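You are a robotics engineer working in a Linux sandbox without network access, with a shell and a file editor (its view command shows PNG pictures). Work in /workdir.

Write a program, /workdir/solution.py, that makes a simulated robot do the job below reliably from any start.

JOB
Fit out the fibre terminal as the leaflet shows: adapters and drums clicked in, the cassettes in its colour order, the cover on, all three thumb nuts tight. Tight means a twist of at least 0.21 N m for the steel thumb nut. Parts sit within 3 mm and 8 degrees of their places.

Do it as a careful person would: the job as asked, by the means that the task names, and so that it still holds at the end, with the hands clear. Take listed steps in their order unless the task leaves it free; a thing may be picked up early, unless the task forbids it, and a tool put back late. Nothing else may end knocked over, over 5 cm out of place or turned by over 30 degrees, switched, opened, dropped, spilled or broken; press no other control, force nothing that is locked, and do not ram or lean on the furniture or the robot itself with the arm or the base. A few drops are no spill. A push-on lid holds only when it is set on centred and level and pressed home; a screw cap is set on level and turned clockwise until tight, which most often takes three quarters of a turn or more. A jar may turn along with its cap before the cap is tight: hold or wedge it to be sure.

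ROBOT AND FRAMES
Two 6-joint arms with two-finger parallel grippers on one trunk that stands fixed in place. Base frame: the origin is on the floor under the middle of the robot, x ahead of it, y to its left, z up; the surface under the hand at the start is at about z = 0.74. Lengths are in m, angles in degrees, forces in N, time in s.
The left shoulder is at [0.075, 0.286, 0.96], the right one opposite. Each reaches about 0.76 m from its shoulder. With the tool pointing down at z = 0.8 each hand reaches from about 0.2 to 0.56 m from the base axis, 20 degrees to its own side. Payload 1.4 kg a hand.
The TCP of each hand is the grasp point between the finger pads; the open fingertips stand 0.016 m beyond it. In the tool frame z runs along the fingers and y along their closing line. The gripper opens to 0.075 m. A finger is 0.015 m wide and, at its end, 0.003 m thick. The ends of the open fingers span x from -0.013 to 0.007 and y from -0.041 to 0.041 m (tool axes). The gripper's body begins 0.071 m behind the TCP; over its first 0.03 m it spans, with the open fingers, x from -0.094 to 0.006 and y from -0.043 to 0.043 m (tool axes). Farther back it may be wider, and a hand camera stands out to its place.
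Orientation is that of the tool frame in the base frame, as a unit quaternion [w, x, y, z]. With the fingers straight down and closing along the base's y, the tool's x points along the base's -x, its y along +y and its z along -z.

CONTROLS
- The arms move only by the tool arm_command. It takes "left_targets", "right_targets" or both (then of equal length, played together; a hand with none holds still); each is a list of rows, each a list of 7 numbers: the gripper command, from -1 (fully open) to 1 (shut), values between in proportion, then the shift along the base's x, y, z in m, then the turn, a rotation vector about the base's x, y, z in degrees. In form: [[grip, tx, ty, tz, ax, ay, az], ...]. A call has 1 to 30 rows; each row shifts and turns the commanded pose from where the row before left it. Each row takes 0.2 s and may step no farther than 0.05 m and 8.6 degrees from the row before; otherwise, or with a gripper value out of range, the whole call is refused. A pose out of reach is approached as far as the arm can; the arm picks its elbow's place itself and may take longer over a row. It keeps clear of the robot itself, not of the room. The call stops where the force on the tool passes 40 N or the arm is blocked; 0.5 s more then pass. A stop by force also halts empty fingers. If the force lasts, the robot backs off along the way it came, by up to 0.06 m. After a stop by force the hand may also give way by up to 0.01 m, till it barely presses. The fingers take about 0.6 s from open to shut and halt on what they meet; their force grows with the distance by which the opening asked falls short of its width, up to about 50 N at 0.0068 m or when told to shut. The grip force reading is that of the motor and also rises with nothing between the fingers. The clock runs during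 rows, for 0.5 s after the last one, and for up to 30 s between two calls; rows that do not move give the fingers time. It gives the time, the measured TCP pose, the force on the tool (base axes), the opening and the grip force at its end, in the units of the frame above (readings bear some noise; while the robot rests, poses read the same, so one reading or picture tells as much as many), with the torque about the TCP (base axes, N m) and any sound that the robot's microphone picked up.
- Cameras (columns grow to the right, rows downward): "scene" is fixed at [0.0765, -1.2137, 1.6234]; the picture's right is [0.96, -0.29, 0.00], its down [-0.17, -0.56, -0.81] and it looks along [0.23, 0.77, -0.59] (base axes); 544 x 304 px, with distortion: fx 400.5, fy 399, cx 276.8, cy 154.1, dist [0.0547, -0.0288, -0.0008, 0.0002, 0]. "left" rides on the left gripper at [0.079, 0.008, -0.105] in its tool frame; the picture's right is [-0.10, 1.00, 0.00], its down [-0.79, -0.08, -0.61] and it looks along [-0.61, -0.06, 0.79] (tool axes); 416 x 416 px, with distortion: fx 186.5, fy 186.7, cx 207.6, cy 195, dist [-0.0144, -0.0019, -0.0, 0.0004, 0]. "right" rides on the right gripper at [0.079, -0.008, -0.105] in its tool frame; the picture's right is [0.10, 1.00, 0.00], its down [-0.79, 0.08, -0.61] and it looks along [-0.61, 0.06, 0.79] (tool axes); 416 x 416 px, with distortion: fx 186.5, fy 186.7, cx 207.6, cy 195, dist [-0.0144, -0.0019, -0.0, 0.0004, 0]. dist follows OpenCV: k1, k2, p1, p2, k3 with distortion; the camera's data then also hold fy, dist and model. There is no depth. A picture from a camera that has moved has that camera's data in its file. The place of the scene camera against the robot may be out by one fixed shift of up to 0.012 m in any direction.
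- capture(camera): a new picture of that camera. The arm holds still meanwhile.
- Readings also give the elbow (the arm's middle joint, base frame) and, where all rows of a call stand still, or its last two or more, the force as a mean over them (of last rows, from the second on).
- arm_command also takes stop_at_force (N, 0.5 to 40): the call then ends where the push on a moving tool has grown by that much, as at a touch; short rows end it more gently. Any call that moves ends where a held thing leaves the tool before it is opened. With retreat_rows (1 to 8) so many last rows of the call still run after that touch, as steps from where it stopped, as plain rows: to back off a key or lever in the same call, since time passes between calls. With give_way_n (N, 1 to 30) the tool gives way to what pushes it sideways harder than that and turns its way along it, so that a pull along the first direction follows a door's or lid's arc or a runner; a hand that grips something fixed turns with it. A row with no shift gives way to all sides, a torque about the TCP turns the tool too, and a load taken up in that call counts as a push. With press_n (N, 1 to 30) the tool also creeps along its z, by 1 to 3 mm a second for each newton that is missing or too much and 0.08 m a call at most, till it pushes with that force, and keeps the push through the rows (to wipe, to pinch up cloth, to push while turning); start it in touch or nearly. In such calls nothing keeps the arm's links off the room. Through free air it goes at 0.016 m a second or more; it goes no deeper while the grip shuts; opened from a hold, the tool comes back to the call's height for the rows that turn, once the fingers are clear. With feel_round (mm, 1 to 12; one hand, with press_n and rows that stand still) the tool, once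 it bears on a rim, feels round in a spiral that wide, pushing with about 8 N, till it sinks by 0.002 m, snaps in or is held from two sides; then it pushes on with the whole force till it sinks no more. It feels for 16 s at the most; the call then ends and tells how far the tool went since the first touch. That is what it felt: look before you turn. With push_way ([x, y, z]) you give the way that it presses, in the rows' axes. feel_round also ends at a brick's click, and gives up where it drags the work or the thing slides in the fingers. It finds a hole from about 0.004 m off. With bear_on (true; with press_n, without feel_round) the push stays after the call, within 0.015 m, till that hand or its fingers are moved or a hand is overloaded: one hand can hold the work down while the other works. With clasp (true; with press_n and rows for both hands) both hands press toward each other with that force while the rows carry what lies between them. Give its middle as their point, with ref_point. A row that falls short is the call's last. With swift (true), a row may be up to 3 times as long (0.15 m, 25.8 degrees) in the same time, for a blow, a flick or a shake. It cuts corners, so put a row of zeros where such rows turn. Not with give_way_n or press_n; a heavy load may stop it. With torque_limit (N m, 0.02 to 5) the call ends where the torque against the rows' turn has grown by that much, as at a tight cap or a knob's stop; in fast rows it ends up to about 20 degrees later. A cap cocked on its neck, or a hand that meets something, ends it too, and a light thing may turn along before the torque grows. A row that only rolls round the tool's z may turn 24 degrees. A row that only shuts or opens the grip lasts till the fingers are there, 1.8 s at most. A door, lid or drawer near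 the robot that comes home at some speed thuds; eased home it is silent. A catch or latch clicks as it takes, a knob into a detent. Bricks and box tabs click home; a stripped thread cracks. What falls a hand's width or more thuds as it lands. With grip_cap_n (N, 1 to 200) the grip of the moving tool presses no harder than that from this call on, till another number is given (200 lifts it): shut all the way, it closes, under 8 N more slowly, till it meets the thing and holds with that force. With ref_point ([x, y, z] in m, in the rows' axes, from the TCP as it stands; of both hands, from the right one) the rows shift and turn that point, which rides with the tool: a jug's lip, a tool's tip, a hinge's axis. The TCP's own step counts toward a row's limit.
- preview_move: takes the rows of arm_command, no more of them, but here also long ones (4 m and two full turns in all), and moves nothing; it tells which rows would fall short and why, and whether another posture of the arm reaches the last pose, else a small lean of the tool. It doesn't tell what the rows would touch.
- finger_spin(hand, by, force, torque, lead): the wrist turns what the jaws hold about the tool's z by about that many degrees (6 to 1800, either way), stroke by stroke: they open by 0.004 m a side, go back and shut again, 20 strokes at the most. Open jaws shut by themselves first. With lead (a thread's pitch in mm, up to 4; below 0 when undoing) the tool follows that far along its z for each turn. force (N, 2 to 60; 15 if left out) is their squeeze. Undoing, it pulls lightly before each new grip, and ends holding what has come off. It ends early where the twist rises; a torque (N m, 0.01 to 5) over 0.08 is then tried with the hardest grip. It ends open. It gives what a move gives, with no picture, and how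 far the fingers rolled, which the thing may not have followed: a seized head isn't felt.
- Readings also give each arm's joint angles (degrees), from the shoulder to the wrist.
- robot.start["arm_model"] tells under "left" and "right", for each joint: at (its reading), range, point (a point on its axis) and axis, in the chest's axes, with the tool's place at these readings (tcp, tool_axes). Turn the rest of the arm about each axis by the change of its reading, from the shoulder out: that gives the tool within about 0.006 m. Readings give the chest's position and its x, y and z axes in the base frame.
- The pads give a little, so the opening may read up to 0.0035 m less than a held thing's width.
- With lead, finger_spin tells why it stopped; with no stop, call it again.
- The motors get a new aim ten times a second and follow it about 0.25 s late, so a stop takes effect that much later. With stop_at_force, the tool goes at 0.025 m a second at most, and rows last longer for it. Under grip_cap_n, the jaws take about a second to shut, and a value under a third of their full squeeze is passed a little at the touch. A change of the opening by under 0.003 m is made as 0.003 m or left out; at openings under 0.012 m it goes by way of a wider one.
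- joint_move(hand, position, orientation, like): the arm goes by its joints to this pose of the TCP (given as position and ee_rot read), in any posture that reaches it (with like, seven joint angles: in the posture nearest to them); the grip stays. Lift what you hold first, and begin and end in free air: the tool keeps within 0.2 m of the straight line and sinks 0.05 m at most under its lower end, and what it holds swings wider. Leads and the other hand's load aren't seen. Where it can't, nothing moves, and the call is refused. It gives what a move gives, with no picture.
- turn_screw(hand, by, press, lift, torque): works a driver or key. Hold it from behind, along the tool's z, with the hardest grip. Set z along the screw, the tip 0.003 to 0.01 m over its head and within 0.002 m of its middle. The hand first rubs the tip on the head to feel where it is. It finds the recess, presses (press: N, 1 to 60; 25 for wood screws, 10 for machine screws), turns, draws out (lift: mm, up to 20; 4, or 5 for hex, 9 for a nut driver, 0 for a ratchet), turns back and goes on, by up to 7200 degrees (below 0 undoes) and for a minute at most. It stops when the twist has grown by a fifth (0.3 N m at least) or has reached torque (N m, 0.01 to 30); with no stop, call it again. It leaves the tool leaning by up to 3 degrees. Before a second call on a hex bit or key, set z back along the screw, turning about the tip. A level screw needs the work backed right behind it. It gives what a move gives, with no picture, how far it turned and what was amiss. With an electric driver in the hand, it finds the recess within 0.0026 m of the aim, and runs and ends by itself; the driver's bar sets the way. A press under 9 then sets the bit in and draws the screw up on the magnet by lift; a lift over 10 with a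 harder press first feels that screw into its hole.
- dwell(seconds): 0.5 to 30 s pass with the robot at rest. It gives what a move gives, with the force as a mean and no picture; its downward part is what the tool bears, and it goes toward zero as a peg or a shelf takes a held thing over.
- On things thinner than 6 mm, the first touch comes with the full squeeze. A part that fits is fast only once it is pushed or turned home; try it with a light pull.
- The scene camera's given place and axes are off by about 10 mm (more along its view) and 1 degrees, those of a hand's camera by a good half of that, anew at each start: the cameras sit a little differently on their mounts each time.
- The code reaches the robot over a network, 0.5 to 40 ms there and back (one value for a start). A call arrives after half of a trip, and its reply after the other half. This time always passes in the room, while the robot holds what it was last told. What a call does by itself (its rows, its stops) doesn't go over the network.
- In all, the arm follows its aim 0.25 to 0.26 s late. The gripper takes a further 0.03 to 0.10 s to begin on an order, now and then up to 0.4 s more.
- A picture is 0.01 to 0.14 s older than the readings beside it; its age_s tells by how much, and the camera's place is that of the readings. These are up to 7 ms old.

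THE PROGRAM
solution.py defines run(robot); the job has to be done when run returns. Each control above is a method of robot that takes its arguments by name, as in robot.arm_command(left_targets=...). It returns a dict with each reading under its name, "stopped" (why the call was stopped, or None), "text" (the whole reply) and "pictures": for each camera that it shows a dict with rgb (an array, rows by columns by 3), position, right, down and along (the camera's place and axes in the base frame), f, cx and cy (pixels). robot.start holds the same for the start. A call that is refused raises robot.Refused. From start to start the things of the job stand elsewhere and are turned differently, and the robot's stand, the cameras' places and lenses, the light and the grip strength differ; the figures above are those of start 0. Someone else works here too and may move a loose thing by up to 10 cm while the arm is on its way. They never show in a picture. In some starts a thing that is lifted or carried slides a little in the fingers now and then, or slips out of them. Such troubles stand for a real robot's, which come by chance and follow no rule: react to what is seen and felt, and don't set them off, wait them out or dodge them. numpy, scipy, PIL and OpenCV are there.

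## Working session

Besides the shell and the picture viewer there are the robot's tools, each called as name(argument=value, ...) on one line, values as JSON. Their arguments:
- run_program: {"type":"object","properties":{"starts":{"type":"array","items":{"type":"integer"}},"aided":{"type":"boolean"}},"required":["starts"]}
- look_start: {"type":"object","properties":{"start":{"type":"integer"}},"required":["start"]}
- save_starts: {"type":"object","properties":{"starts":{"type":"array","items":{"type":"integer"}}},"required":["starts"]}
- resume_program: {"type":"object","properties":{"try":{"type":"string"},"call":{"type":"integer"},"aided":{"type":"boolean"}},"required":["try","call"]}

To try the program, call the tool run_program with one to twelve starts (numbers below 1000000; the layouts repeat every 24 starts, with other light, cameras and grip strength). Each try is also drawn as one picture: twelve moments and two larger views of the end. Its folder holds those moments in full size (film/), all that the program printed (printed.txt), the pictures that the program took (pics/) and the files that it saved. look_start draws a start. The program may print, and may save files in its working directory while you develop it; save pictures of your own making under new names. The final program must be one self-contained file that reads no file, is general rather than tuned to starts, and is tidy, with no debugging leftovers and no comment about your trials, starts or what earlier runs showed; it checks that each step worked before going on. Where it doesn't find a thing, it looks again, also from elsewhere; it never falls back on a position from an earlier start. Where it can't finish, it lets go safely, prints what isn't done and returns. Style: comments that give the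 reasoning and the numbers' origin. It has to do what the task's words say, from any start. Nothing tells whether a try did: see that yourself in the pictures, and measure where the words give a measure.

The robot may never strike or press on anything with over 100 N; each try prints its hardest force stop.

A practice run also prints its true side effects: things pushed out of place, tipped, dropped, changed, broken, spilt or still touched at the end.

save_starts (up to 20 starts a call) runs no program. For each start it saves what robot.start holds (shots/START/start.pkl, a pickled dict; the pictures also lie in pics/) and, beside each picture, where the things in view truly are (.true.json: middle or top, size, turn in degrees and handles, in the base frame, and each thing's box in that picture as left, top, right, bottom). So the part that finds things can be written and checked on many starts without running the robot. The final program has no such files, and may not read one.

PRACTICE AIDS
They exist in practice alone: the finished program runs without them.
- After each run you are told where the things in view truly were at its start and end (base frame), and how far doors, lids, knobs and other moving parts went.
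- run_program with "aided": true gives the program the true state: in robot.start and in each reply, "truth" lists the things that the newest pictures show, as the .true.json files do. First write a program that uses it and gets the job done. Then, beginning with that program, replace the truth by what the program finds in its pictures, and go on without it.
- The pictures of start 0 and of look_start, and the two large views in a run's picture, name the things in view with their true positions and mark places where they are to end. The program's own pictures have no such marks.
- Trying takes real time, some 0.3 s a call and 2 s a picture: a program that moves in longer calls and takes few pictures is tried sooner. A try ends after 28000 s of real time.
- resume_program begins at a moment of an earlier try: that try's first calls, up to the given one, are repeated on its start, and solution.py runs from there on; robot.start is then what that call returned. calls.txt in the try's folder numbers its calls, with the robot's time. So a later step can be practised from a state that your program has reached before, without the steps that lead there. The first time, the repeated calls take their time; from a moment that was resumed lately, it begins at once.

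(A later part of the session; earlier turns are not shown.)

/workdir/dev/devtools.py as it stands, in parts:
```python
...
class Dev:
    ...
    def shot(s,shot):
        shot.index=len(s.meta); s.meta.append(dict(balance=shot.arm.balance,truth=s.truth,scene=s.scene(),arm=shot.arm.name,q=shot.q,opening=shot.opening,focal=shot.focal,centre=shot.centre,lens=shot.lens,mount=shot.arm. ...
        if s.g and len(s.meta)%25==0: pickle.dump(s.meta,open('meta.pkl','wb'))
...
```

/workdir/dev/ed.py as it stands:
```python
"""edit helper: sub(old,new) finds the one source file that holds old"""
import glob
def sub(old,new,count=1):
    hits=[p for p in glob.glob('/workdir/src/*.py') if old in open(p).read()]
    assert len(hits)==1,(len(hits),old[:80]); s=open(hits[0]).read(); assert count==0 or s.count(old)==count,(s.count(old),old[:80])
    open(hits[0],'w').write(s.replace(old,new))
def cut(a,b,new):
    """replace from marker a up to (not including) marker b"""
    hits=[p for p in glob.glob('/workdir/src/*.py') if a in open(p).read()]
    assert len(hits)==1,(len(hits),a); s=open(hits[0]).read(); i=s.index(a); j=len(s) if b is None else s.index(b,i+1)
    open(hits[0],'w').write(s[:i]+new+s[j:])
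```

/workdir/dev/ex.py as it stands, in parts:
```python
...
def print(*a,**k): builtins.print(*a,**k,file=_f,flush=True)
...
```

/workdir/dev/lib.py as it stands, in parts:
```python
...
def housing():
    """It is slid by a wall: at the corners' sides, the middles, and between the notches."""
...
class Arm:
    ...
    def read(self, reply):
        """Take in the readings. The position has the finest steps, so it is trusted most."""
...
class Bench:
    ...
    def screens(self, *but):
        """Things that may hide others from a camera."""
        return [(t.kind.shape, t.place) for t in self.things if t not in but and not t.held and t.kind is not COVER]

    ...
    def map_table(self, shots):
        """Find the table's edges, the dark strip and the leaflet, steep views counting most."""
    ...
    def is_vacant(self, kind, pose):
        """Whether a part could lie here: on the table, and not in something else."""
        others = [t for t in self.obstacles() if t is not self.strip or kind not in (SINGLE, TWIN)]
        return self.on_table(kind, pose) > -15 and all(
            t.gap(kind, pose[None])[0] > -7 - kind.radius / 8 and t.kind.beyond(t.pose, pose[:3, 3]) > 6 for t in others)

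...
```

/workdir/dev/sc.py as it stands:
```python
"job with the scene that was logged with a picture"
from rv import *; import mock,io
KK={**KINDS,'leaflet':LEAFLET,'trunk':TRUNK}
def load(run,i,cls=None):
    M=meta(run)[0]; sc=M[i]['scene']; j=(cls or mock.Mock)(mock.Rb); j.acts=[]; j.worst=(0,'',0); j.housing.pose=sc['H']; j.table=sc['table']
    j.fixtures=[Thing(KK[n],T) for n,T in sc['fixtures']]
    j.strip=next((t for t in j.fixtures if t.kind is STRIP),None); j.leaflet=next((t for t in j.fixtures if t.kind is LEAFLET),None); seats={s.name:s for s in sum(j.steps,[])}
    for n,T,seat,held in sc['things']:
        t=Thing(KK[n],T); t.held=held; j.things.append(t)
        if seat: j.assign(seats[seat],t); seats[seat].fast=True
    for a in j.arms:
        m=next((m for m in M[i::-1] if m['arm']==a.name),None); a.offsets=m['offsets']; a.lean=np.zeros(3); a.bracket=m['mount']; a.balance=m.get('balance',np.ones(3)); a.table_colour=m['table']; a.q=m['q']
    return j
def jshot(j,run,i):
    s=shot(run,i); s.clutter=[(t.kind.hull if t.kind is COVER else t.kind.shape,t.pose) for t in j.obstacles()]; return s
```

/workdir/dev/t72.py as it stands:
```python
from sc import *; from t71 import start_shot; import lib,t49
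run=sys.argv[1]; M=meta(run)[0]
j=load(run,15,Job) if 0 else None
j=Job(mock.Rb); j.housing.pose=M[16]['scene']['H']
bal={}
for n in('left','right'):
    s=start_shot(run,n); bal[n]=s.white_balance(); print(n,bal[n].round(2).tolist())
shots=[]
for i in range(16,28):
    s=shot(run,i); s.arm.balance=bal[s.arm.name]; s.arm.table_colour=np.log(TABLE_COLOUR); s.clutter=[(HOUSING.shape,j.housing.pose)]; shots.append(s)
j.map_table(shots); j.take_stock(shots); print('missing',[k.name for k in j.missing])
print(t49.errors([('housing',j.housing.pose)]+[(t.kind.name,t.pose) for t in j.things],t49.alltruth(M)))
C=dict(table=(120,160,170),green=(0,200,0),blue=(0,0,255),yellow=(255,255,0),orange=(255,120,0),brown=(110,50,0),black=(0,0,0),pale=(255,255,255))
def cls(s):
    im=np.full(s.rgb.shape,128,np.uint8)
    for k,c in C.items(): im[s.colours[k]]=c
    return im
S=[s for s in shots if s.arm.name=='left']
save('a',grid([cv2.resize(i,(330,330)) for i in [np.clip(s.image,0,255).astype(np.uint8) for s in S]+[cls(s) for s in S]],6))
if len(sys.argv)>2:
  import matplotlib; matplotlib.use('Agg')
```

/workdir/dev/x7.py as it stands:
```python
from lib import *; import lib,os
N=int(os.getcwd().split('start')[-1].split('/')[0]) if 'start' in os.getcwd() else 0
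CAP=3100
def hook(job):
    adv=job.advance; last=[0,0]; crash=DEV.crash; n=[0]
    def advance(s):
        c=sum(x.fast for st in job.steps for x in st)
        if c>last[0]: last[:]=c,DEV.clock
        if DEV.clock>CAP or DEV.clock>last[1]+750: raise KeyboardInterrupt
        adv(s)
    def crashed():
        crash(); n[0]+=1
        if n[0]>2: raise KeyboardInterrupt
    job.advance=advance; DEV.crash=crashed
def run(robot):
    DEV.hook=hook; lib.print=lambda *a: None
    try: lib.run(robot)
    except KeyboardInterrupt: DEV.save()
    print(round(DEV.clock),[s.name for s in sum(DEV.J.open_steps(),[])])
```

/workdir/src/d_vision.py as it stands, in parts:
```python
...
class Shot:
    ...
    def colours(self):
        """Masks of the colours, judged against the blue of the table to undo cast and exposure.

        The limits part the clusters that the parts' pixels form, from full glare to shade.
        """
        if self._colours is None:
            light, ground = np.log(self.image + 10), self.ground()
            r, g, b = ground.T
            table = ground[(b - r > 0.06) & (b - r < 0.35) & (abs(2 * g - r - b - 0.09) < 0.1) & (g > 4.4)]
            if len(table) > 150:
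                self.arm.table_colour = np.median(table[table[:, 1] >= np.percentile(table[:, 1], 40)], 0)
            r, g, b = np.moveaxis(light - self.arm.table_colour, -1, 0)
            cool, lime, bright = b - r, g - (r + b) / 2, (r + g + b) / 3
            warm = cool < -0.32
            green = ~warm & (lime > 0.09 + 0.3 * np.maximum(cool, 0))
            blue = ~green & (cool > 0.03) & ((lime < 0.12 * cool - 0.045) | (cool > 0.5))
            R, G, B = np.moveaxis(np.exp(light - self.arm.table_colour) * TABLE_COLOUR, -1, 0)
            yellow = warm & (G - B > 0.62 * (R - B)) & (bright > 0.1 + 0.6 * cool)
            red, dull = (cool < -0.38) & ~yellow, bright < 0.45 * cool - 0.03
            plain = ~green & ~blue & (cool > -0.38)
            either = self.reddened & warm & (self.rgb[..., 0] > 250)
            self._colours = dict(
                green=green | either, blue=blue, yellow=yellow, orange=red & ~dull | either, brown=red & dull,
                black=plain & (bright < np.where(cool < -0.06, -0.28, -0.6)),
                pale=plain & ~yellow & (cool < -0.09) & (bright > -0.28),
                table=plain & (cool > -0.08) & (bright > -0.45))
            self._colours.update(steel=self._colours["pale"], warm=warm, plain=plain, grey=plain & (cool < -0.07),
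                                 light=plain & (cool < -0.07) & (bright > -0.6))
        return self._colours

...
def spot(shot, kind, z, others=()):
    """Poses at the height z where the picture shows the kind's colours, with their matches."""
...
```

```bash
cd /workdir/dev; export OMP_NUM_THREADS=1; sed -n '/^def spot/,/^class Clues/p' ../src/d_vision.py | tail -n +12 | head -24
cat > t73.py <<'EOF'
exec(open('t72.py').read().split('C=dict')[0].replace("j.map_table(shots); ","DEV.f=open('/dev/null','w'); j.map_table(shots); "))
scr=j.screens(*[t for t in j.things if t.kind is TWIN])+[(HOUSING.shape,j.housing.pose)]
for s in shots[1:2]+shots[6:9]:
    print(s.i,[(round(float(m),2),DEV.xyw(p)[:3].tolist(),bool(j.is_vacant(TWIN,p))) for m,p in spot(s,TWIN,0,scr)])
print([(t.kind.name,DEV.xyw(t.pose)[:3].tolist()) for t in j.things if 'adap' in t.kind.name])
EOF
python t73.py 024_start309 | tail -n +5
```

```text
    found = []
    for i, j in sorted(peaks, key=lambda peak: -blobs[tuple(peak)])[:2 * kind.count + 8]:
        turns = [0] if kind.round else span(175, 7) if kind is COVER else span(85, 15)
        step = max(3, size / 10)
        poses = around(flat(xs[i], ys[j], 0, z), span(max(3 * step, 11), step), turns) @ frame(-middle * [1, 1, 0])
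        pose, match = best_painted(shot, kind, poses)
        if match > 0.2:
            poses = around(pose, span(step, step / 3), [0] if kind.round else span(12, 3))
            pose = best_painted(shot, kind, poses)[0]
            match, seen = paint_match(shot, kind, pose[None], others)
            found += [(match[0], pose)] if seen[0] and match[0] > 0.35 else []
    found.sort(key=lambda spot: -spot[0])
    return [spot for i, spot in enumerate(found) if all(apart(spot[1], p) > 1.4 * kind.radius for _, p in found[:i])]


# ------------------------------------------------------------ fallen parts

class Clues:
17 [(0.83, [339, -7, -87], False), (0.79, [340, 135, -87], True), (0.71, [339, 46, -93], True), (0.54, [339, 187, 84], True)]
22 [(0.63, [668, 289, -96], False), (0.51, [794, -137, -21], False), (0.5, [801, 99, -33], False), (0.5, [530, 113, -75], False), (0.42, [245, 51, -3], False)]
23 [(0.94, [337, -11, -93], False), (0.53, [155, 38, 48], False), (0.45, [251, 50, 15], False)]
24 [(0.96, [336, 131, -87], True), (0.94, [333, 43, -93], True), (0.65, [503, 625, -27], False), (0.61, [651, 666, -45], False), (0.5, [231, 189, -75], False), (0.38, [460, 551, 3], False)]
[('green adapter', [336, -10, -90]), ('blue adapter', [337, 86, -92])]
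```

```bash
cd /workdir/dev; export OMP_NUM_THREADS=1
cat > /tmp/e.py <<'EOF'
from ed import *
sub('''[:2 * kind.count + 8]:''','''[:2 * kind.count + 8 + 40 * shot.reddened]:''')
sub('''            either = self.reddened & warm & (self.rgb[..., 0] > 250)
''','''            either = self.reddened & warm & (self.rgb[..., 0] > 250)  # without their red, these look like yellow
''')
EOF
PYTHONPATH=. python /tmp/e.py; ../build; python t72.py 024_start309 | grep -E "adapter|missing|capsule"; python t72.py 024_start310 | tail -2; (time python mock.py 7 9 12) 2>&1 | tail -12 | cut -c1-400
```

```text
[0s c0 p-1] stock green adapter 0.89 0.81 [338 130  90   8   0]
[0s c0 p-1] stock green adapter 0.85 0.74 [339 181 -91   8   0]
[0s c0 p-1] stock green adapter 0.84 0.91 [336  45 -91   8   0]
[0s c0 p-1] stock green adapter 0.78 0.9 [336 -10 -90   8   0]
[0s c0 p-1] stock green adapter 0.48 0.39 [398 244  53   0   0]
[0s c0 p-1] stock green adapter 0.44 0.22 [465 259   2   0   0]
[0s c0 p-1] stock blue adapter 0.7 0.85 [337  86 -92   8   0]
[0s c0 p-1] stock capsule 0.94 0.85 [ 442 -248    0    0    0]
[0s c0 p-1] stock capsule 0.48 0.67 [508 217   0   0   0]
[0s c0 p-1] stock capsule 0.48 0.45 [614 141   0   0   0]
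missing []
missing []
n17 shift [12.4 -8. ] turn 1.0 rms 2.5 max 4.8 housing [ 2.2 -1.8]
7 41s s:grada s:grada s:thnut H48/10 s:grada s:grada r:brcas s:thnut H20/-40 H52/-50 H38/-40 H26/10 H75/-70 H16/-60 H52/-30 r:orcas s:drdru H20/0 s:thnut s:drdru H60/-80 s:drdru r:cocov s:cocov s:thnut H136/0 s:thnut s:thnut s:thnut (6.0, 'stack nut', 16) [] 
9 19s s:grada s:grada s:thnut H26/-90 H64/-10 s:grada s:grada s:grada r:orcas r:grcas r:orcas r:brcas H0/-80 s:drdru s:thnut (6.5, 'stack nut', 16) [] 
12 19s s:grada s:grgro s:thnut H0/-70 H52/-40 s:grada s:grada r:orcas s:grcas r:orcas r:brcas s:drdru H322/60 s:grgro s:grgro s:thnut r:cocov s:cocov s:thnut s:thnut (4.9, 'brown cassette', 35) [] 

real	1m20.799s
user	1m19.598s
sys	0m1.091s
```

```bash
cd /workdir; sed -i 's/^CAP=3100/CAP=3700/' dev/x7.py; cat solution.py; python -c "import ast;ast.parse(open('final.py').read())"
```

```text
import sys; sys.path.insert(0,'/workdir/dev'); from x7 import run
```

run_program(starts=[313,314,315,316,317,318,319,320,321,322,323,324], aided=true)

```text
start 313: the program ran to its end; ended at 1730 s after 789 calls; force stops 0; side effects: ft base on the floor; ft adapter on the floor; ft splitter on the floor; ft cassette orange on the floor; ft cassette green on the floor; picture: runs/025_start313/film.png
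truly, at the start (base frame, m): terminal housing middle [0.555, -0.015, 0.777], turned -90.0 degrees; splitter cartridge middle [0.432, 0.301, 0.746], turned -176.0 degrees; blue splice cassette middle [0.55, 0.314, 0.744], turned -94.0 degrees; orange splice cassette middle [0.683, 0.215, 0.744], turned -87.0 degrees; green splice cassette middle [0.527, 0.19, 0.744], turned 90.0 degrees; brown splice cassette middle [0.662, 0.385, 0.744], turned -54.0 degrees; desiccant capsule middle [0.374, -0.285, 0.755], turned 34.0 degrees; cable grommet middle [0.447, -0.329, 0.751], turned 121.0 degrees; cable grommet middle [0.402, -0.4, 0.751], turned -132.0 degrees; cable grommet middle [0.425, -0.258, 0.751], turned -126.0 degrees; clear cover middle [0.598, -0.361, 0.768], turned -85.0 degrees; single adapter middle [0.451, 0.18, 0.745], turned -87.0 degrees; twin adapter middle [0.398, 0.237, 0.753], turned -93.0 degrees; twin adapter middle [0.395, 0.178, 0.753], turned -90.0 degrees; twin adapter middle [0.395, 0.092, 0.753], turned -90.0 degrees; twin adapter middle [0.395, 0.041, 0.753], turned -90.0 degrees
truly, at the end (base frame, m): terminal housing middle [-0.071, -0.281, 0.058], turned -111.0 degrees; desiccant capsule middle [0.382, -0.285, 0.755], turned 40.0 degrees; cable grommet middle [0.447, -0.329, 0.751], turned 121.0 degrees; cable grommet middle [0.404, -0.428, 0.747], turned 162.0 degrees; cable grommet middle [0.425, -0.258, 0.751], turned -126.0 degrees; clear cover middle [0.599, -0.361, 0.768], turned -85.0 degrees; slack drum middle [0.741, 0.02, 0.751], turned -153.0 degrees; slack drum middle [0.446, 0.479, 0.751], turned -121.0 degrees; steel thumb nut middle [0.365, -0.15, 0.747], turned -127.0 degrees
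1730 ['stack nut', 'capsule', 'left drum', 'right drum', 'grommet 1', 'grommet 2', 'grommet 3', 'cover', 'left cover nut', 'right cover nut']

start 314: the program ran to its end; ended at 2781 s after 1683 calls; force stops 0; side effects: none; picture: runs/025_start314/film.png
truly, at the start (base frame, m): terminal housing middle [0.576, 0.001, 0.777], turned 3.0 degrees; splitter cartridge middle [0.484, 0.17, 0.746], turned 164.0 degrees; blue splice cassette middle [0.418, 0.478, 0.744], turned 24.0 degrees; orange splice cassette middle [0.578, 0.21, 0.744], turned -86.0 degrees; green splice cassette middle [0.706, 0.362, 0.744], turned -101.0 degrees; brown splice cassette middle [0.597, 0.4, 0.744], turned -63.0 degrees; desiccant capsule middle [0.415, -0.462, 0.755], turned 35.0 degrees; cable grommet middle [0.438, -0.326, 0.751], turned -125.0 degrees; cable grommet middle [0.508, -0.447, 0.751], turned 82.0 degrees; cable grommet middle [0.361, -0.212, 0.751], turned -90.0 degrees; clear cover middle [0.593, -0.269, 0.768], turned -86.0 degrees; single adapter middle [0.395, 0.183, 0.753], turned -90.0 degrees; twin adapter middle [0.467, 0.281, 0.745], turned -80.0 degrees; twin adapter middle [0.395, 0.249, 0.753], turned -87.0 degrees; twin adapter middle [0.395, 0.142, 0.753], turned -90.0 degrees; twin adapter middle [0.388, 0.079, 0.753], turned -109.0 degrees
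truly, at the end (base frame, m): terminal housing middle [0.524, -0.023, 0.777], turned -85.0 degrees; splitter cartridge middle [0.576, -0.08, 0.756], turned 95.0 degrees; blue splice cassette middle [0.565, 0.036, 0.748], turned -85.0 degrees; orange splice cassette middle [0.565, 0.036, 0.757], turned -85.0 degrees; green splice cassette middle [0.565, 0.036, 0.766], turned 95.0 degrees; brown splice cassette middle [0.565, 0.036, 0.775], turned -84.0 degrees; desiccant capsule middle [0.515, -0.024, 0.759], turned 66.0 degrees; cable grommet middle [0.421, -0.033, 0.763], turned -84.0 degrees; cable grommet middle [0.428, -0.103, 0.763], turned -85.0 degrees; cable grommet middle [0.414, 0.036, 0.763], turned -85.0 degrees; clear cover middle [0.523, -0.024, 0.802], turned 96.0 degrees; single adapter middle [0.462, 0.047, 0.763], turned 96.0 degrees; twin adapter middle [0.472, -0.06, 0.763], turned 95.0 degrees; twin adapter middle [0.476, -0.098, 0.763], turned -84.0 degrees; twin adapter middle [0.468, -0.022, 0.763], turned 96.0 degrees; twin adapter middle [0.465, 0.016, 0.763], turned 96.0 degrees
2781 []

start 315: the program ran to its end; ended at 2467 s after 1441 calls; force stops 0; side effects: none; picture: runs/025_start315/film.png
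truly, at the start (base frame, m): terminal housing middle [0.512, -0.018, 0.777], turned -86.0 degrees; splitter cartridge middle [0.424, 0.214, 0.746], turned 100.0 degrees; blue splice cassette middle [0.704, 0.18, 0.744], turned 94.0 degrees; orange splice cassette middle [0.618, 0.199, 0.744], turned 74.0 degrees; green splice cassette middle [0.517, 0.259, 0.744], turned -89.0 degrees; brown splice cassette middle [0.717, 0.404, 0.744], turned 58.0 degrees; desiccant capsule middle [0.5, -0.503, 0.755], turned -166.0 degrees; cable grommet middle [0.323, -0.388, 0.751], turned 11.0 degrees; cable grommet middle [0.351, -0.502, 0.751], turned -155.0 degrees; cable grommet middle [0.342, -0.34, 0.751], turned -130.0 degrees; clear cover middle [0.498, -0.307, 0.768], turned -89.0 degrees; single adapter middle [0.345, 0.133, 0.753], turned -90.0 degrees; twin adapter middle [0.337, 0.275, 0.749], turned -66.0 degrees; twin adapter middle [0.344, 0.185, 0.753], turned -100.0 degrees; twin adapter middle [0.345, 0.092, 0.753], turned -90.0 degrees; twin adapter middle [0.345, 0.041, 0.753], turned -90.0 degrees
truly, at the end (base frame, m): terminal housing middle [0.467, 0.002, 0.777], turned -86.0 degrees; splitter cartridge middle [0.519, -0.057, 0.756], turned -86.0 degrees; blue splice cassette middle [0.511, 0.059, 0.748], turned 94.0 degrees; orange splice cassette middle [0.511, 0.06, 0.757], turned -86.0 degrees; green splice cassette middle [0.511, 0.06, 0.766], turned 94.0 degrees; brown splice cassette middle [0.51, 0.059, 0.775], turned -86.0 degrees; desiccant capsule middle [0.46, 0.002, 0.759], turned -117.0 degrees; cable grommet middle [0.36, 0.065, 0.763], turned 94.0 degrees; cable grommet middle [0.369, -0.075, 0.763], turned -86.0 degrees;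 cable grommet middle [0.365, -0.005, 0.763], turned -86.0 degrees; clear cover middle [0.468, 0.003, 0.802], turned 93.0 degrees; single adapter middle [0.407, 0.074, 0.763], turned -87.0 degrees; twin adapter middle [0.417, -0.071, 0.763], turned -87.0 degrees; twin adapter middle [0.412, 0.005, 0.763], turned -86.0 degrees; twin adapter middle [0.41, 0.043, 0.763], turned -86.0 degrees; twin adapter middle [0.414, -0.033, 0.763], turned -86.0 degrees
2467 []

start 316: the program ran to its end; ended at 3124 s after 1898 calls; force stops 0; side effects: none; picture: runs/025_start316/film.png
truly, at the start (base frame, m): terminal housing middle [0.529, -0.012, 0.777], turned -90.0 degrees; splitter cartridge middle [0.513, 0.28, 0.746], turned -53.0 degrees; blue splice cassette middle [0.372, 0.399, 0.744], turned 12.0 degrees; orange splice cassette middle [0.61, 0.215, 0.744], turned -82.0 degrees; green splice cassette middle [0.502, 0.185, 0.744], turned 178.0 degrees; brown splice cassette middle [0.646, 0.503, 0.744], turned 174.0 degrees; desiccant capsule middle [0.383, -0.309, 0.755], turned 19.0 degrees; cable grommet middle [0.326, -0.153, 0.751], turned -5.0 degrees; cable grommet middle [0.338, -0.195, 0.751], turned 39.0 degrees; cable grommet middle [0.398, -0.432, 0.751], turned -83.0 degrees; clear cover middle [0.586, -0.362, 0.768], turned 85.0 degrees; single adapter middle [0.341, 0.189, 0.753], turned -87.0 degrees; twin adapter middle [0.335, 0.322, 0.749], turned -76.0 degrees; twin adapter middle [0.413, 0.289, 0.745], turned -96.0 degrees; twin adapter middle [0.4, 0.223, 0.745], turned -94.0 degrees; twin adapter middle [0.348, 0.116, 0.753], turned -82.0 degrees
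truly, at the end (base frame, m): terminal housing middle [0.477, -0.01, 0.777], turned -83.0 degrees; splitter cartridge middle [0.53, -0.066, 0.756], turned -83.0 degrees; blue splice cassette middle [0.517, 0.05, 0.748], turned -83.0 degrees; orange splice cassette middle [0.518, 0.05, 0.757], turned -83.0 degrees; green splice cassette middle [0.517, 0.05, 0.766], turned 97.0 degrees; brown splice cassette middle [0.517, 0.05, 0.775], turned 97.0 degrees; desiccant capsule middle [0.468, -0.01, 0.759], turned 41.0 degrees; cable grommet middle [0.382, -0.091, 0.763], turned 96.0 degrees; cable grommet middle [0.374, -0.022, 0.763], turned 97.0 degrees; cable grommet middle [0.365, 0.048, 0.763], turned 97.0 degrees; clear cover middle [0.477, -0.01, 0.802], turned -83.0 degrees; single adapter middle [0.413, 0.059, 0.763], turned -83.0 degrees; twin adapter middle [0.43, -0.085, 0.763], turned -83.0 degrees; twin adapter middle [0.426, -0.047, 0.763], turned 97.0 degrees; twin adapter middle [0.421, -0.01, 0.763], turned -84.0 degrees; twin adapter middle [0.417, 0.028, 0.763], turned -84.0 degrees
3124 []

start 317: the program ran to its end; ended at 2586 s after 1454 calls; force stops 0; side effects: none; picture: runs/025_start317/film.png
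truly, at the start (base frame, m): terminal housing middle [0.523, -0.073, 0.777], turned -93.0 degrees; splitter cartridge middle [0.442, 0.158, 0.746], turned -119.0 degrees; blue splice cassette middle [0.512, 0.448, 0.744], turned -103.0 degrees; orange splice cassette middle [0.609, 0.201, 0.744], turned -98.0 degrees; green splice cassette middle [0.53, 0.16, 0.744], turned -91.0 degrees; brown splice cassette middle [0.734, 0.305, 0.744], turned -58.0 degrees; desiccant capsule middle [0.37, -0.353, 0.755], turned 146.0 degrees; cable grommet middle [0.482, -0.286, 0.751], turned -4.0 degrees; cable grommet middle [0.318, -0.292, 0.751], turned -12.0 degrees; cable grommet middle [0.363, -0.534, 0.751], turned 72.0 degrees; clear cover middle [0.561, -0.481, 0.768], turned 163.0 degrees; single adapter middle [0.345, 0.083, 0.753], turned -90.0 degrees; twin adapter middle [0.346, 0.186, 0.753], turned -93.0 degrees; twin adapter middle [0.345, 0.128, 0.753], turned -90.0 degrees; twin adapter middle [0.345, 0.042, 0.753], turned -90.0 degrees; twin adapter middle [0.341, -0.117, 0.745], turned -118.0 degrees
truly, at the end (base frame, m): terminal housing middle [0.481, -0.098, 0.777], turned -95.0 degrees; splitter cartridge middle [0.522, -0.164, 0.756], turned 85.0 degrees; blue splice cassette middle [0.533, -0.047, 0.748], turned 85.0 degrees; orange splice cassette middle [0.532, -0.047, 0.757], turned 85.0 degrees; green splice cassette middle [0.532, -0.047, 0.766], turned -95.0 degrees; brown splice cassette middle [0.532, -0.047, 0.775], turned -95.0 degrees; desiccant capsule middle [0.473, -0.098, 0.759], turned 172.0 degrees; cable grommet middle [0.385, -0.019, 0.763], turned 85.0 degrees; cable grommet middle [0.378, -0.088, 0.763], turned 85.0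 degrees; cable grommet middle [0.372, -0.158, 0.763], turned -95.0 degrees; clear cover middle [0.481, -0.099, 0.802], turned -95.0 degrees; single adapter middle [0.433, -0.017, 0.763], turned -95.0 degrees; twin adapter middle [0.42, -0.162, 0.763], turned -95.0 degrees; twin adapter middle [0.423, -0.124, 0.763], turned -95.0 degrees; twin adapter middle [0.427, -0.087, 0.763], turned -95.0 degrees; twin adapter middle [0.43, -0.049, 0.763], turned -95.0 degrees
2586 ['cover', 'left cover nut', 'right cover nut']

start 318: the program ran to its end; ended at 1588 s after 802 calls; force stops 0; side effects: none; picture: runs/025_start318/film.png
truly, at the start (base frame, m): terminal housing middle [0.575, 0.018, 0.777], turned -91.0 degrees; splitter cartridge middle [0.489, 0.228, 0.746], turned -82.0 degrees; blue splice cassette middle [0.388, 0.362, 0.744], turned 75.0 degrees; orange splice cassette middle [0.639, 0.221, 0.744], turned -154.0 degrees; green splice cassette middle [0.753, 0.394, 0.744], turned 103.0 degrees; brown splice cassette middle [0.632, 0.358, 0.744], turned 68.0 degrees; desiccant capsule middle [0.448, -0.344, 0.755], turned 82.0 degrees; cable grommet middle [0.357, -0.077, 0.751], turned -102.0 degrees; cable grommet middle [0.411, -0.185, 0.751], turned 25.0 degrees; cable grommet middle [0.355, -0.316, 0.751], turned -94.0 degrees; clear cover middle [0.605, -0.34, 0.768], turned -96.0 degrees; single adapter middle [0.395, 0.133, 0.753], turned -90.0 degrees; twin adapter middle [0.399, 0.263, 0.752], turned -87.0 degrees; twin adapter middle [0.403, 0.192, 0.753], turned -90.0 degrees; twin adapter middle [0.395, 0.092, 0.753], turned -90.0 degrees; twin adapter middle [0.426, -0.034, 0.745], turned -80.0 degrees
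truly, at the end (base frame, m): terminal housing middle [0.537, 0.037, 0.777], turned -1.0 degrees; splitter cartridge middle [0.6, 0.083, 0.756], turned -1.0 degrees; blue splice cassette middle [0.483, 0.084, 0.748], turned -1.0 degrees; orange splice cassette middle [0.484, 0.085, 0.757], turned 180.0 degrees; green splice cassette middle [0.548, 0.531, 0.744], turned 102.0 degrees; brown splice cassette middle [0.632, 0.358, 0.744], turned 68.0 degrees; desiccant capsule middle [0.448, -0.344, 0.755], turned 82.0 degrees; cable grommet middle [0.355, -0.08, 0.751], turned -105.0 degrees; cable grommet middle [0.411, -0.185, 0.751], turned 25.0 degrees; cable grommet middle [0.355, -0.316, 0.751], turned -94.0 degrees; clear cover middle [0.605, -0.34, 0.768], turned -96.0 degrees; single adapter middle [0.461, -0.017, 0.763], turned 0.0 degrees; twin adapter middle [0.53, -0.018, 0.763], turned 179.0 degrees; twin adapter middle [0.492, -0.017, 0.763], turned -1.0 degrees; twin adapter middle [0.606, -0.019, 0.763], turned -1.0 degrees; twin adapter middle [0.568, -0.018, 0.763], turned -1.0 degrees
1588 ['green cassette', 'brown cassette', 'stack nut', 'capsule', 'left drum', 'right drum', 'grommet 1', 'grommet 2', 'grommet 3', 'cover', 'left cover nut', 'right cover nut']

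start 319: the program ran to its end; ended at 3091 s after 2143 calls; force stops 0; side effects: none; picture: runs/025_start319/film.png
truly, at the start (base frame, m): terminal housing middle [0.632, -0.079, 0.777], turned -91.0 degrees; splitter cartridge middle [0.478, 0.294, 0.746], turned 83.0 degrees; blue splice cassette middle [0.622, 0.303, 0.744], turned -144.0 degrees; orange splice cassette middle [0.764, 0.349, 0.744], turned 76.0 degrees; green splice cassette middle [0.634, 0.411, 0.744], turned 166.0 degrees; brown splice cassette middle [0.62, 0.136, 0.744], turned -90.0 degrees; desiccant capsule middle [0.409, -0.324, 0.755], turned -45.0 degrees; cable grommet middle [0.418, -0.188, 0.751], turned -143.0 degrees; cable grommet middle [0.427, -0.422, 0.751], turned -16.0 degrees; cable grommet middle [0.462, -0.194, 0.751], turned 98.0 degrees; clear cover middle [0.653, -0.37, 0.768], turned -90.0 degrees; single adapter middle [0.446, 0.086, 0.753], turned -87.0 degrees; twin adapter middle [0.512, 0.187, 0.745], turned -79.0 degrees; twin adapter middle [0.45, 0.137, 0.753], turned -90.0 degrees; twin adapter middle [0.445, 0.042, 0.753], turned -90.0 degrees; twin adapter middle [0.445, -0.009, 0.753], turned -90.0 degrees
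truly, at the end (base frame, m): terminal housing middle [0.518, 0.371, 0.777], turned -103.0 degrees; splitter cartridge middle [0.55, 0.3, 0.756], turned 77.0 degrees; blue splice cassette middle [0.576, 0.415, 0.748], turned 77.0 degrees; orange splice cassette middle [0.576, 0.415, 0.757], turned -103.0 degrees; green splice cassette middle [0.576, 0.414, 0.766], turned 77.0 degrees; brown splice cassette middle [0.576, 0.414, 0.775], turned -103.0 degrees; desiccant capsule middle [0.51, 0.373, 0.759], turned 137.0 degrees; cable grommet middle [0.417, 0.394, 0.763], turned -103.0 degrees; cable grommet middle [0.401, 0.326, 0.763], turned 77.0 degrees; cable grommet middle [0.432, 0.463, 0.763], turned 77.0 degrees; clear cover middle [0.607, -0.018, 0.768], turned -23.0 degrees; single adapter middle [0.481, 0.457, 0.763], turned -103.0 degrees; twin adapter middle [0.448, 0.316, 0.763], turned 77.0 degrees; twin adapter middle [0.457, 0.353, 0.763], turned 77.0 degrees; twin adapter middle [0.474, 0.427, 0.763], turned -104.0 degrees; twin adapter middle [0.466, 0.39, 0.763], turned -103.0 degrees
3091 ['cover', 'left cover nut', 'right cover nut']

start 320: the program ran to its end; ended at 2365 s after 1456 calls; force stops 0; side effects: none; picture: runs/025_start320/film.png
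truly, at the start (base frame, m): terminal housing middle [0.505, 0.035, 0.777], turned -90.0 degrees; splitter cartridge middle [0.375, 0.363, 0.746], turned 65.0 degrees; blue splice cassette middle [0.402, 0.516, 0.744], turned 93.0 degrees; orange splice cassette middle [0.572, 0.304, 0.744], turned -36.0 degrees; green splice cassette middle [0.429, 0.24, 0.744], turned 108.0 degrees; brown splice cassette middle [0.643, 0.513, 0.744], turned -161.0 degrees; desiccant capsule middle [0.36, -0.451, 0.755], turned 73.0 degrees; cable grommet middle [0.643, -0.138, 0.751], turned -138.0 degrees; cable grommet middle [0.303, -0.072, 0.751], turned -80.0 degrees; cable grommet middle [0.341, -0.322, 0.751], turned -13.0 degrees; clear cover middle [0.526, -0.331, 0.768], turned 1.0 degrees; single adapter middle [0.345, 0.183, 0.753], turned -90.0 degrees; twin adapter middle [0.345, 0.279, 0.753], turned -90.0 degrees; twin adapter middle [0.345, 0.228, 0.753], turned -90.0 degrees; twin adapter middle [0.345, 0.142, 0.753], turned -90.0 degrees; twin adapter middle [0.352, 0.041, 0.745], turned -83.0 degrees
truly, at the end (base frame, m): terminal housing middle [0.468, -0.033, 0.777], turned -102.0 degrees; splitter cartridge middle [0.501, -0.104, 0.756], turned -102.0 degrees; blue splice cassette middle [0.524, 0.011, 0.748], turned -101.0 degrees; orange splice cassette middle [0.525, 0.012, 0.757], turned -102.0 degrees; green splice cassette middle [0.525, 0.012, 0.766], turned 79.0 degrees; brown splice cassette middle [0.525, 0.011, 0.775], turned 79.0 degrees; desiccant capsule middle [0.459, -0.032, 0.759], turned 122.0 degrees; cable grommet middle [0.352, -0.081, 0.763], turned -102.0 degrees; cable grommet middle [0.38, 0.056, 0.763], turned -102.0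 degrees; cable grommet middle [0.367, -0.012, 0.763], turned 78.0 degrees; clear cover middle [0.467, -0.033, 0.802], turned 78.0 degrees; single adapter middle [0.429, 0.053, 0.763], turned -102.0 degrees; twin adapter middle [0.399, -0.09, 0.763], turned -102.0 degrees; twin adapter middle [0.407, -0.053, 0.763], turned -102.0 degrees; twin adapter middle [0.415, -0.016, 0.763], turned -102.0 degrees; twin adapter middle [0.423, 0.022, 0.763], turned -102.0 degrees
2365 []

start 321: the program ran to its end; ended at 2800 s after 1719 calls; force stops 0; side effects: none; picture: runs/025_start321/film.png
truly, at the start (base frame, m): terminal housing middle [0.578, -0.007, 0.777], turned 90.0 degrees; splitter cartridge middle [0.475, 0.2, 0.746], turned -129.0 degrees; blue splice cassette middle [0.515, 0.482, 0.744], turned 72.0 degrees; orange splice cassette middle [0.679, 0.2, 0.744], turned -91.0 degrees; green splice cassette middle [0.591, 0.212, 0.744], turned -94.0 degrees; brown splice cassette middle [0.732, 0.406, 0.744], turned 110.0 degrees; desiccant capsule middle [0.359, -0.35, 0.755], turned -152.0 degrees; cable grommet middle [0.381, -0.431, 0.751], turned 33.0 degrees; cable grommet middle [0.406, -0.351, 0.751], turned 68.0 degrees; cable grommet middle [0.366, -0.172, 0.751], turned -139.0 degrees; clear cover middle [0.58, -0.376, 0.768], turned 72.0 degrees; single adapter middle [0.395, 0.133, 0.753], turned -90.0 degrees; twin adapter middle [0.394, 0.233, 0.753], turned -94.0 degrees; twin adapter middle [0.395, 0.178, 0.753], turned -90.0 degrees; twin adapter middle [0.395, 0.092, 0.753], turned -90.0 degrees; twin adapter middle [0.395, 0.041, 0.753], turned -90.0 degrees
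truly, at the end (base frame, m): terminal housing middle [0.485, -0.116, 0.777], turned -57.0 degrees; splitter cartridge middle [0.558, -0.142, 0.756], turned 123.0 degrees; blue splice cassette middle [0.495, -0.044, 0.748], turned -57.0 degrees; orange splice cassette middle [0.495, -0.044, 0.757], turned -57.0 degrees; green splice cassette middle [0.495, -0.044, 0.766], turned 123.0 degrees; brown splice cassette middle [0.495, -0.044, 0.775], turned -56.0 degrees; desiccant capsule middle [0.478, -0.12, 0.759], turned -163.0 degrees; cable grommet middle [0.437, -0.231, 0.763], turned -57.0 degrees; cable grommet middle [0.399, -0.172, 0.763], turned -57.0 degrees; cable grommet middle [0.361, -0.113, 0.763], turned 123.0 degrees; clear cover middle [0.485, -0.117, 0.802], turned 123.0 degrees; single adapter middle [0.398, -0.082, 0.763], turned 124.0 degrees; twin adapter middle [0.456, -0.172, 0.763], turned 123.0 degrees; twin adapter middle [0.436, -0.141, 0.763], turned 123.0 degrees; twin adapter middle [0.477, -0.204, 0.763], turned 123.0 degrees; twin adapter middle [0.415, -0.109, 0.763], turned -57.0 degrees
2800 []

start 322: the program ran to its end; ended at 2332 s after 1437 calls; force stops 0; side effects: none; picture: runs/025_start322/film.png
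truly, at the start (base frame, m): terminal housing middle [0.561, 0.003, 0.777], turned -85.0 degrees; splitter cartridge middle [0.416, 0.382, 0.746], turned -117.0 degrees; blue splice cassette middle [0.526, 0.429, 0.744], turned 105.0 degrees; orange splice cassette middle [0.641, 0.261, 0.744], turned -82.0 degrees; green splice cassette middle [0.527, 0.297, 0.744], turned 4.0 degrees; brown splice cassette middle [0.672, 0.464, 0.744], turned 49.0 degrees; desiccant capsule middle [0.368, 0.0, 0.755], turned -63.0 degrees; cable grommet middle [0.446, -0.362, 0.751], turned 148.0 degrees; cable grommet middle [0.382, -0.335, 0.751], turned -77.0 degrees; cable grommet middle [0.378, -0.174, 0.751], turned -124.0 degrees; clear cover middle [0.714, -0.321, 0.768], turned 178.0 degrees; single adapter middle [0.395, 0.183, 0.753], turned -90.0 degrees; twin adapter middle [0.396, 0.293, 0.753], turned -95.0 degrees; twin adapter middle [0.395, 0.228, 0.753], turned -90.0 degrees; twin adapter middle [0.395, 0.141, 0.753], turned -89.0 degrees; twin adapter middle [0.395, 0.057, 0.752], turned -92.0 degrees
truly, at the end (base frame, m): terminal housing middle [0.482, -0.082, 0.777], turned -55.0 degrees; splitter cartridge middle [0.557, -0.105, 0.756], turned 125.0 degrees; blue splice cassette middle [0.489, -0.01, 0.748], turned -55.0 degrees; orange splice cassette middle [0.489, -0.01, 0.757], turned -55.0 degrees; green splice cassette middle [0.489, -0.01, 0.766], turned -55.0 degrees; brown splice cassette middle [0.49, -0.009, 0.775], turned -55.0 degrees; desiccant capsule middle [0.476, -0.086, 0.759], turned -86.0 degrees; cable grommet middle [0.358, -0.084, 0.763], turned 125.0 degrees; cable grommet middle [0.439, -0.198, 0.763], turned -55.0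 degrees; cable grommet middle [0.398, -0.141, 0.763], turned 125.0 degrees; clear cover middle [0.484, -0.082, 0.802], turned 125.0 degrees; single adapter middle [0.393, -0.051, 0.763], turned -55.0 degrees; twin adapter middle [0.456, -0.139, 0.763], turned 125.0 degrees; twin adapter middle [0.434, -0.108, 0.763], turned -55.0 degrees; twin adapter middle [0.412, -0.077, 0.763], turned -55.0 degrees; twin adapter middle [0.478, -0.17, 0.763], turned 125.0 degrees
2332 []

start 323: the program ran to its end; ended at 2521 s after 1498 calls; force stops 0; side effects: none; picture: runs/025_start323/film.png
truly, at the start (base frame, m): terminal housing middle [0.591, -0.058, 0.777], turned -81.0 degrees; splitter cartridge middle [0.381, 0.298, 0.746], turned -5.0 degrees; blue splice cassette middle [0.573, 0.296, 0.744], turned -99.0 degrees; orange splice cassette middle [0.769, 0.252, 0.744], turned 1.0 degrees; green splice cassette middle [0.556, 0.159, 0.744], turned -91.0 degrees; brown splice cassette middle [0.752, 0.37, 0.744], turned -105.0 degrees; desiccant capsule middle [0.414, -0.39, 0.755], turned -172.0 degrees; cable grommet middle [0.411, -0.234, 0.751], turned -165.0 degrees; cable grommet middle [0.443, -0.48, 0.751], turned 48.0 degrees; cable grommet middle [0.447, -0.341, 0.751], turned 155.0 degrees; clear cover middle [0.599, -0.392, 0.768], turned -90.0 degrees; single adapter middle [0.391, 0.14, 0.753], turned -88.0 degrees; twin adapter middle [0.388, 0.213, 0.752], turned -82.0 degrees; twin adapter middle [0.477, 0.128, 0.745], turned -65.0 degrees; twin adapter middle [0.395, 0.042, 0.753], turned -90.0 degrees; twin adapter middle [0.4, -0.02, 0.753], turned -80.0 degrees
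truly, at the end (base frame, m): terminal housing middle [0.534, -0.069, 0.777], turned -81.0 degrees; splitter cartridge middle [0.59, -0.123, 0.756], turned 99.0 degrees; blue splice cassette middle [0.571, -0.007, 0.748], turned 100.0 degrees; orange splice cassette middle [0.571, -0.007, 0.757], turned -80.0 degrees; green splice cassette middle [0.57, -0.007, 0.766], turned -81.0 degrees; brown splice cassette middle [0.57, -0.007, 0.775], turned 99.0 degrees; desiccant capsule middle [0.525, -0.07, 0.759], turned 41.0 degrees; cable grommet middle [0.42, -0.017, 0.763], turned 99.0 degrees; cable grommet middle [0.443, -0.155, 0.763], turned -81.0 degrees; cable grommet middle [0.432, -0.086, 0.763], turned 99.0 degrees; clear cover middle [0.533, -0.07, 0.802], turned -81.0 degrees; single adapter middle [0.467, -0.003, 0.763], turned -81.0 degrees; twin adapter middle [0.478, -0.071, 0.763], turned -80.0 degrees; twin adapter middle [0.472, -0.034, 0.763], turned -80.0 degrees; twin adapter middle [0.491, -0.146, 0.763], turned 99.0 degrees; twin adapter middle [0.484, -0.109, 0.763], turned 100.0 degrees
2521 []

start 324: the program ran to its end; ended at 2731 s after 1656 calls; force stops 0; side effects: none; picture: runs/025_start324/film.png
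truly, at the start (base frame, m): terminal housing middle [0.572, 0.006, 0.777], turned -175.0 degrees; splitter cartridge middle [0.433, 0.335, 0.746], turned -87.0 degrees; blue splice cassette middle [0.457, 0.497, 0.744], turned 101.0 degrees; orange splice cassette middle [0.689, 0.227, 0.744], turned -104.0 degrees; green splice cassette middle [0.563, 0.235, 0.744], turned -114.0 degrees; brown splice cassette middle [0.801, 0.289, 0.744], turned 76.0 degrees; desiccant capsule middle [0.421, -0.239, 0.755], turned 62.0 degrees; cable grommet middle [0.627, -0.163, 0.751], turned 169.0 degrees; cable grommet middle [0.459, -0.201, 0.751], turned 180.0 degrees; cable grommet middle [0.362, -0.315, 0.751], turned 179.0 degrees; clear cover middle [0.6, -0.325, 0.768], turned -87.0 degrees; single adapter middle [0.394, 0.184, 0.753], turned -90.0 degrees; twin adapter middle [0.399, 0.232, 0.753], turned -98.0 degrees; twin adapter middle [0.456, 0.18, 0.745], turned -86.0 degrees; twin adapter middle [0.395, 0.092, 0.753], turned -90.0 degrees; twin adapter middle [0.395, 0.003, 0.75], turned -88.0 degrees
truly, at the end (base frame, m): terminal housing middle [0.512, 0.058, 0.777], turned -92.0 degrees; splitter cartridge middle [0.557, -0.006, 0.756], turned -92.0 degrees; blue splice cassette middle [0.562, 0.111, 0.748], turned 87.0 degrees; orange splice cassette middle [0.562, 0.111, 0.757], turned 88.0 degrees; green splice cassette middle [0.562, 0.111, 0.766], turned 88.0 degrees; brown splice cassette middle [0.561, 0.111, 0.775], turned 88.0 degrees; desiccant capsule middle [0.504, 0.059, 0.759], turned 117.0 degrees; cable grommet middle [0.409, 0.062, 0.763], turned 88.0 degrees; cable grommet middle [0.406, -0.008, 0.763], turned -92.0 degrees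; cable grommet middle [0.411, 0.132, 0.763], turned 88.0 degrees; clear cover middle [0.512, 0.058, 0.802], turned -92.0 degrees; single adapter middle [0.46, 0.136, 0.763], turned 88.0 degrees; twin adapter middle [0.459, 0.105, 0.763], turned 88.0 degrees; twin adapter middle [0.458, 0.067, 0.763], turned 88.0 degrees; twin adapter middle [0.456, 0.029, 0.763], turned 87.0 degrees; twin adapter middle [0.455, -0.009, 0.763], turned 87.0 degrees
2731 []
```

```bash
cd /workdir/dev; ./sq 025_start3{13,14,15,16,17,18,19,20,21,22,23,24}
```

```text
== 025_start313
[526s c370 p72] TROUBLE the splitter is not where it was
[972s c685 p129] TROUBLE the right arm: stopped in row 20 (right hand): the arm was blocked; the commanded pose is now t
[988s c691 p130] TROUBLE the housing is not where it was
[996s c693 p130] HEARD heard: thud, thud, thud, thud
[1120s c710 p136] TROUBLE the housing is not to be seen
[1260s c729 p142] TROUBLE the housing is not to be seen
   x5 TROUBLE the housing is not to be seen
[1730s c789 p160] cpu 835.79 wall 5393.04
== 025_start314
[483s c330 p67] TROUBLE the cover cannot be taken as planned
[510s c334 p68] TROUBLE the cover is not where it was
[623s c401 p80] TROUBLE the left arm: stopped in row 7 (left hand): the arm was blocked (hand on something outside); the
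[685s c434 p84] TROUBLE the left arm: stopped in row 7 (left hand): the arm was blocked (hand on something outside); the
[728s c463 p88] TROUBLE the cover is not where it was
[1090s c720 p132] TROUBLE the left arm: stopped in row 6 (left hand): the held thing left the tool; the commanded pose i
[1090s c720 p132] TROUBLE the orange cassette has left the fingers
[2398s c1510 p264] TROUBLE the thumb nut cannot be taken as planned
[2781s c1683 p292] cpu 523.49 wall 7359.49
== 025_start315
[378s c261 p57] TROUBLE the green adapter was not gripped properly
[408s c279 p60] TROUBLE the green adapter was not gripped properly
[428s c289 p63] TROUBLE the green adapter is not where it was
[450s c299 p66] TROUBLE the green adapter cannot be taken as planned
   x3 TROUBLE the green adapter was not gripped properly
[2467s c1441 p263] cpu 522.85 wall 6945.27
== 025_start316
[759s c532 p99] TROUBLE the orange cassette cannot be taken as planned
[927s c651 p120] TROUBLE the brown cassette does not come free
[1792s c1221 p214] TROUBLE the housing is not where it was
[1861s c1269 p223] TROUBLE the housing is not where it was
[2611s c1668 p291] TROUBLE the thumb nut is not where it was
   x6 TROUBLE the housing is not where it was
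[3124s c1898 p328] cpu 593.9 wall 8607.82
== 025_start317
[527s c365 p72] TROUBLE the splitter is not where it was
[1912s c1337 p237] TROUBLE the housing is not where it was
[2029s c1356 p243] TROUBLE the housing is not to be seen
[2079s c1365 p246] TROUBLE the housing is not where it was
[2429s c1429 p266] TROUBLE the housing is not to be seen
   x8 TROUBLE the housing is not where it was
[2586s c1454 p274] cpu 863.96 wall 6375.41
== 025_start318
[344s c224 p49] TROUBLE the green adapter cannot be taken as planned
[491s c312 p64] TROUBLE the green adapter is not where it was
[688s c454 p91] TROUBLE the orange cassette cannot be taken as planned
[735s c490 p98] TROUBLE the orange cassette cannot be taken as planned
[897s c603 p116] TROUBLE the green cassette is out of reach
[900s c606 p117] TROUBLE the green cassette is out of reach
   x15 TROUBLE the green cassette is out of reach
[1588s c802 p180] cpu 886.76 wall 3686.34
== 025_start319
[298s c195 p47] TROUBLE the green adapter is not where it was
[547s c368 p78] TROUBLE the left arm: stopped in row 3 (left hand): the held thing left the tool; the commanded pose is 
[547s c368 p78] TROUBLE the brown cassette has left the fingers
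[1054s c684 p135] cannot 66.47 -2.55
[1054s c684 p135] TROUBLE the orange cassette cannot be fitted as it is held
[1776s c1160 p213] TROUBLE the drum cannot be taken as planned
[1822s c1196 p220] TROUBLE the drum is not where it was
[2206s c1511 p271] TROUBLE the grommet 2 does not enter its guides
[2443s c1685 p300] TROUBLE the right arm: stopped in row 4 (right hand): the held thing left the tool; the commanded pos
[2443s c1685 p300] TROUBLE the cover has left the fingers
[2518s c1739 p308] TROUBLE the cover does not come free
[2560s c1766 p313] TROUBLE the right arm: stopped in row 4 (right hand): the held thing left the tool; the commanded pos
[2560s c1766 p313] TROUBLE the cover has left the fingers
[2632s c1819 p321] TROUBLE the cover does not come free
[2849s c1969 p361] TROUBLE the cover is not to be seen
[2896s c2006 p373] TROUBLE the cover is not to be seen
   x6 TROUBLE the cover does not come free
   x3 TROUBLE the cover is not to be seen
[3091s c2143 p406] cpu 598.96 wall 7114.69
== 025_start320
[1428s c1020 p183] TROUBLE the thumb nut is not where it was
[1532s c1108 p199] TROUBLE the cover is not where it was
[2365s c1456 p255] cpu 436.2 wall 7002.89
== 025_start321
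[389s c260 p57] TROUBLE the green adapter is not where it was
[1923s c1295 p230] TROUBLE the housing is not where it was
[2067s c1411 p251] TROUBLE the housing is not where it was
   x4 TROUBLE the housing is not where it was
[2800s c1719 p302] cpu 521.34 wall 7917.46
== 025_start322
[1548s c1092 p197] TROUBLE the cover does not come free
[1583s c1117 p201] TROUBLE the cover does not come free
[2332s c1437 p253] cpu 415.76 wall 6465.31
== 025_start323
[787s c541 p105] TROUBLE the green cassette is not where it was
[1614s c1088 p197] TROUBLE the cover cannot be taken as planned
[2521s c1498 p262] cpu 472.92 wall 7185.17
== 025_start324
[1006s c673 p129] TROUBLE the housing is not where it was
[1014s c678 p130] TROUBLE the left arm: it did not get to its place
[1863s c1285 p230] TROUBLE the cover is not where it was
[1904s c1312 p236] TROUBLE the right arm: it did not get to its place
[1908s c1317 p237] TROUBLE the cover cannot be taken as planned
[2731s c1656 p293] cpu 529.87 wall 7884.68
```

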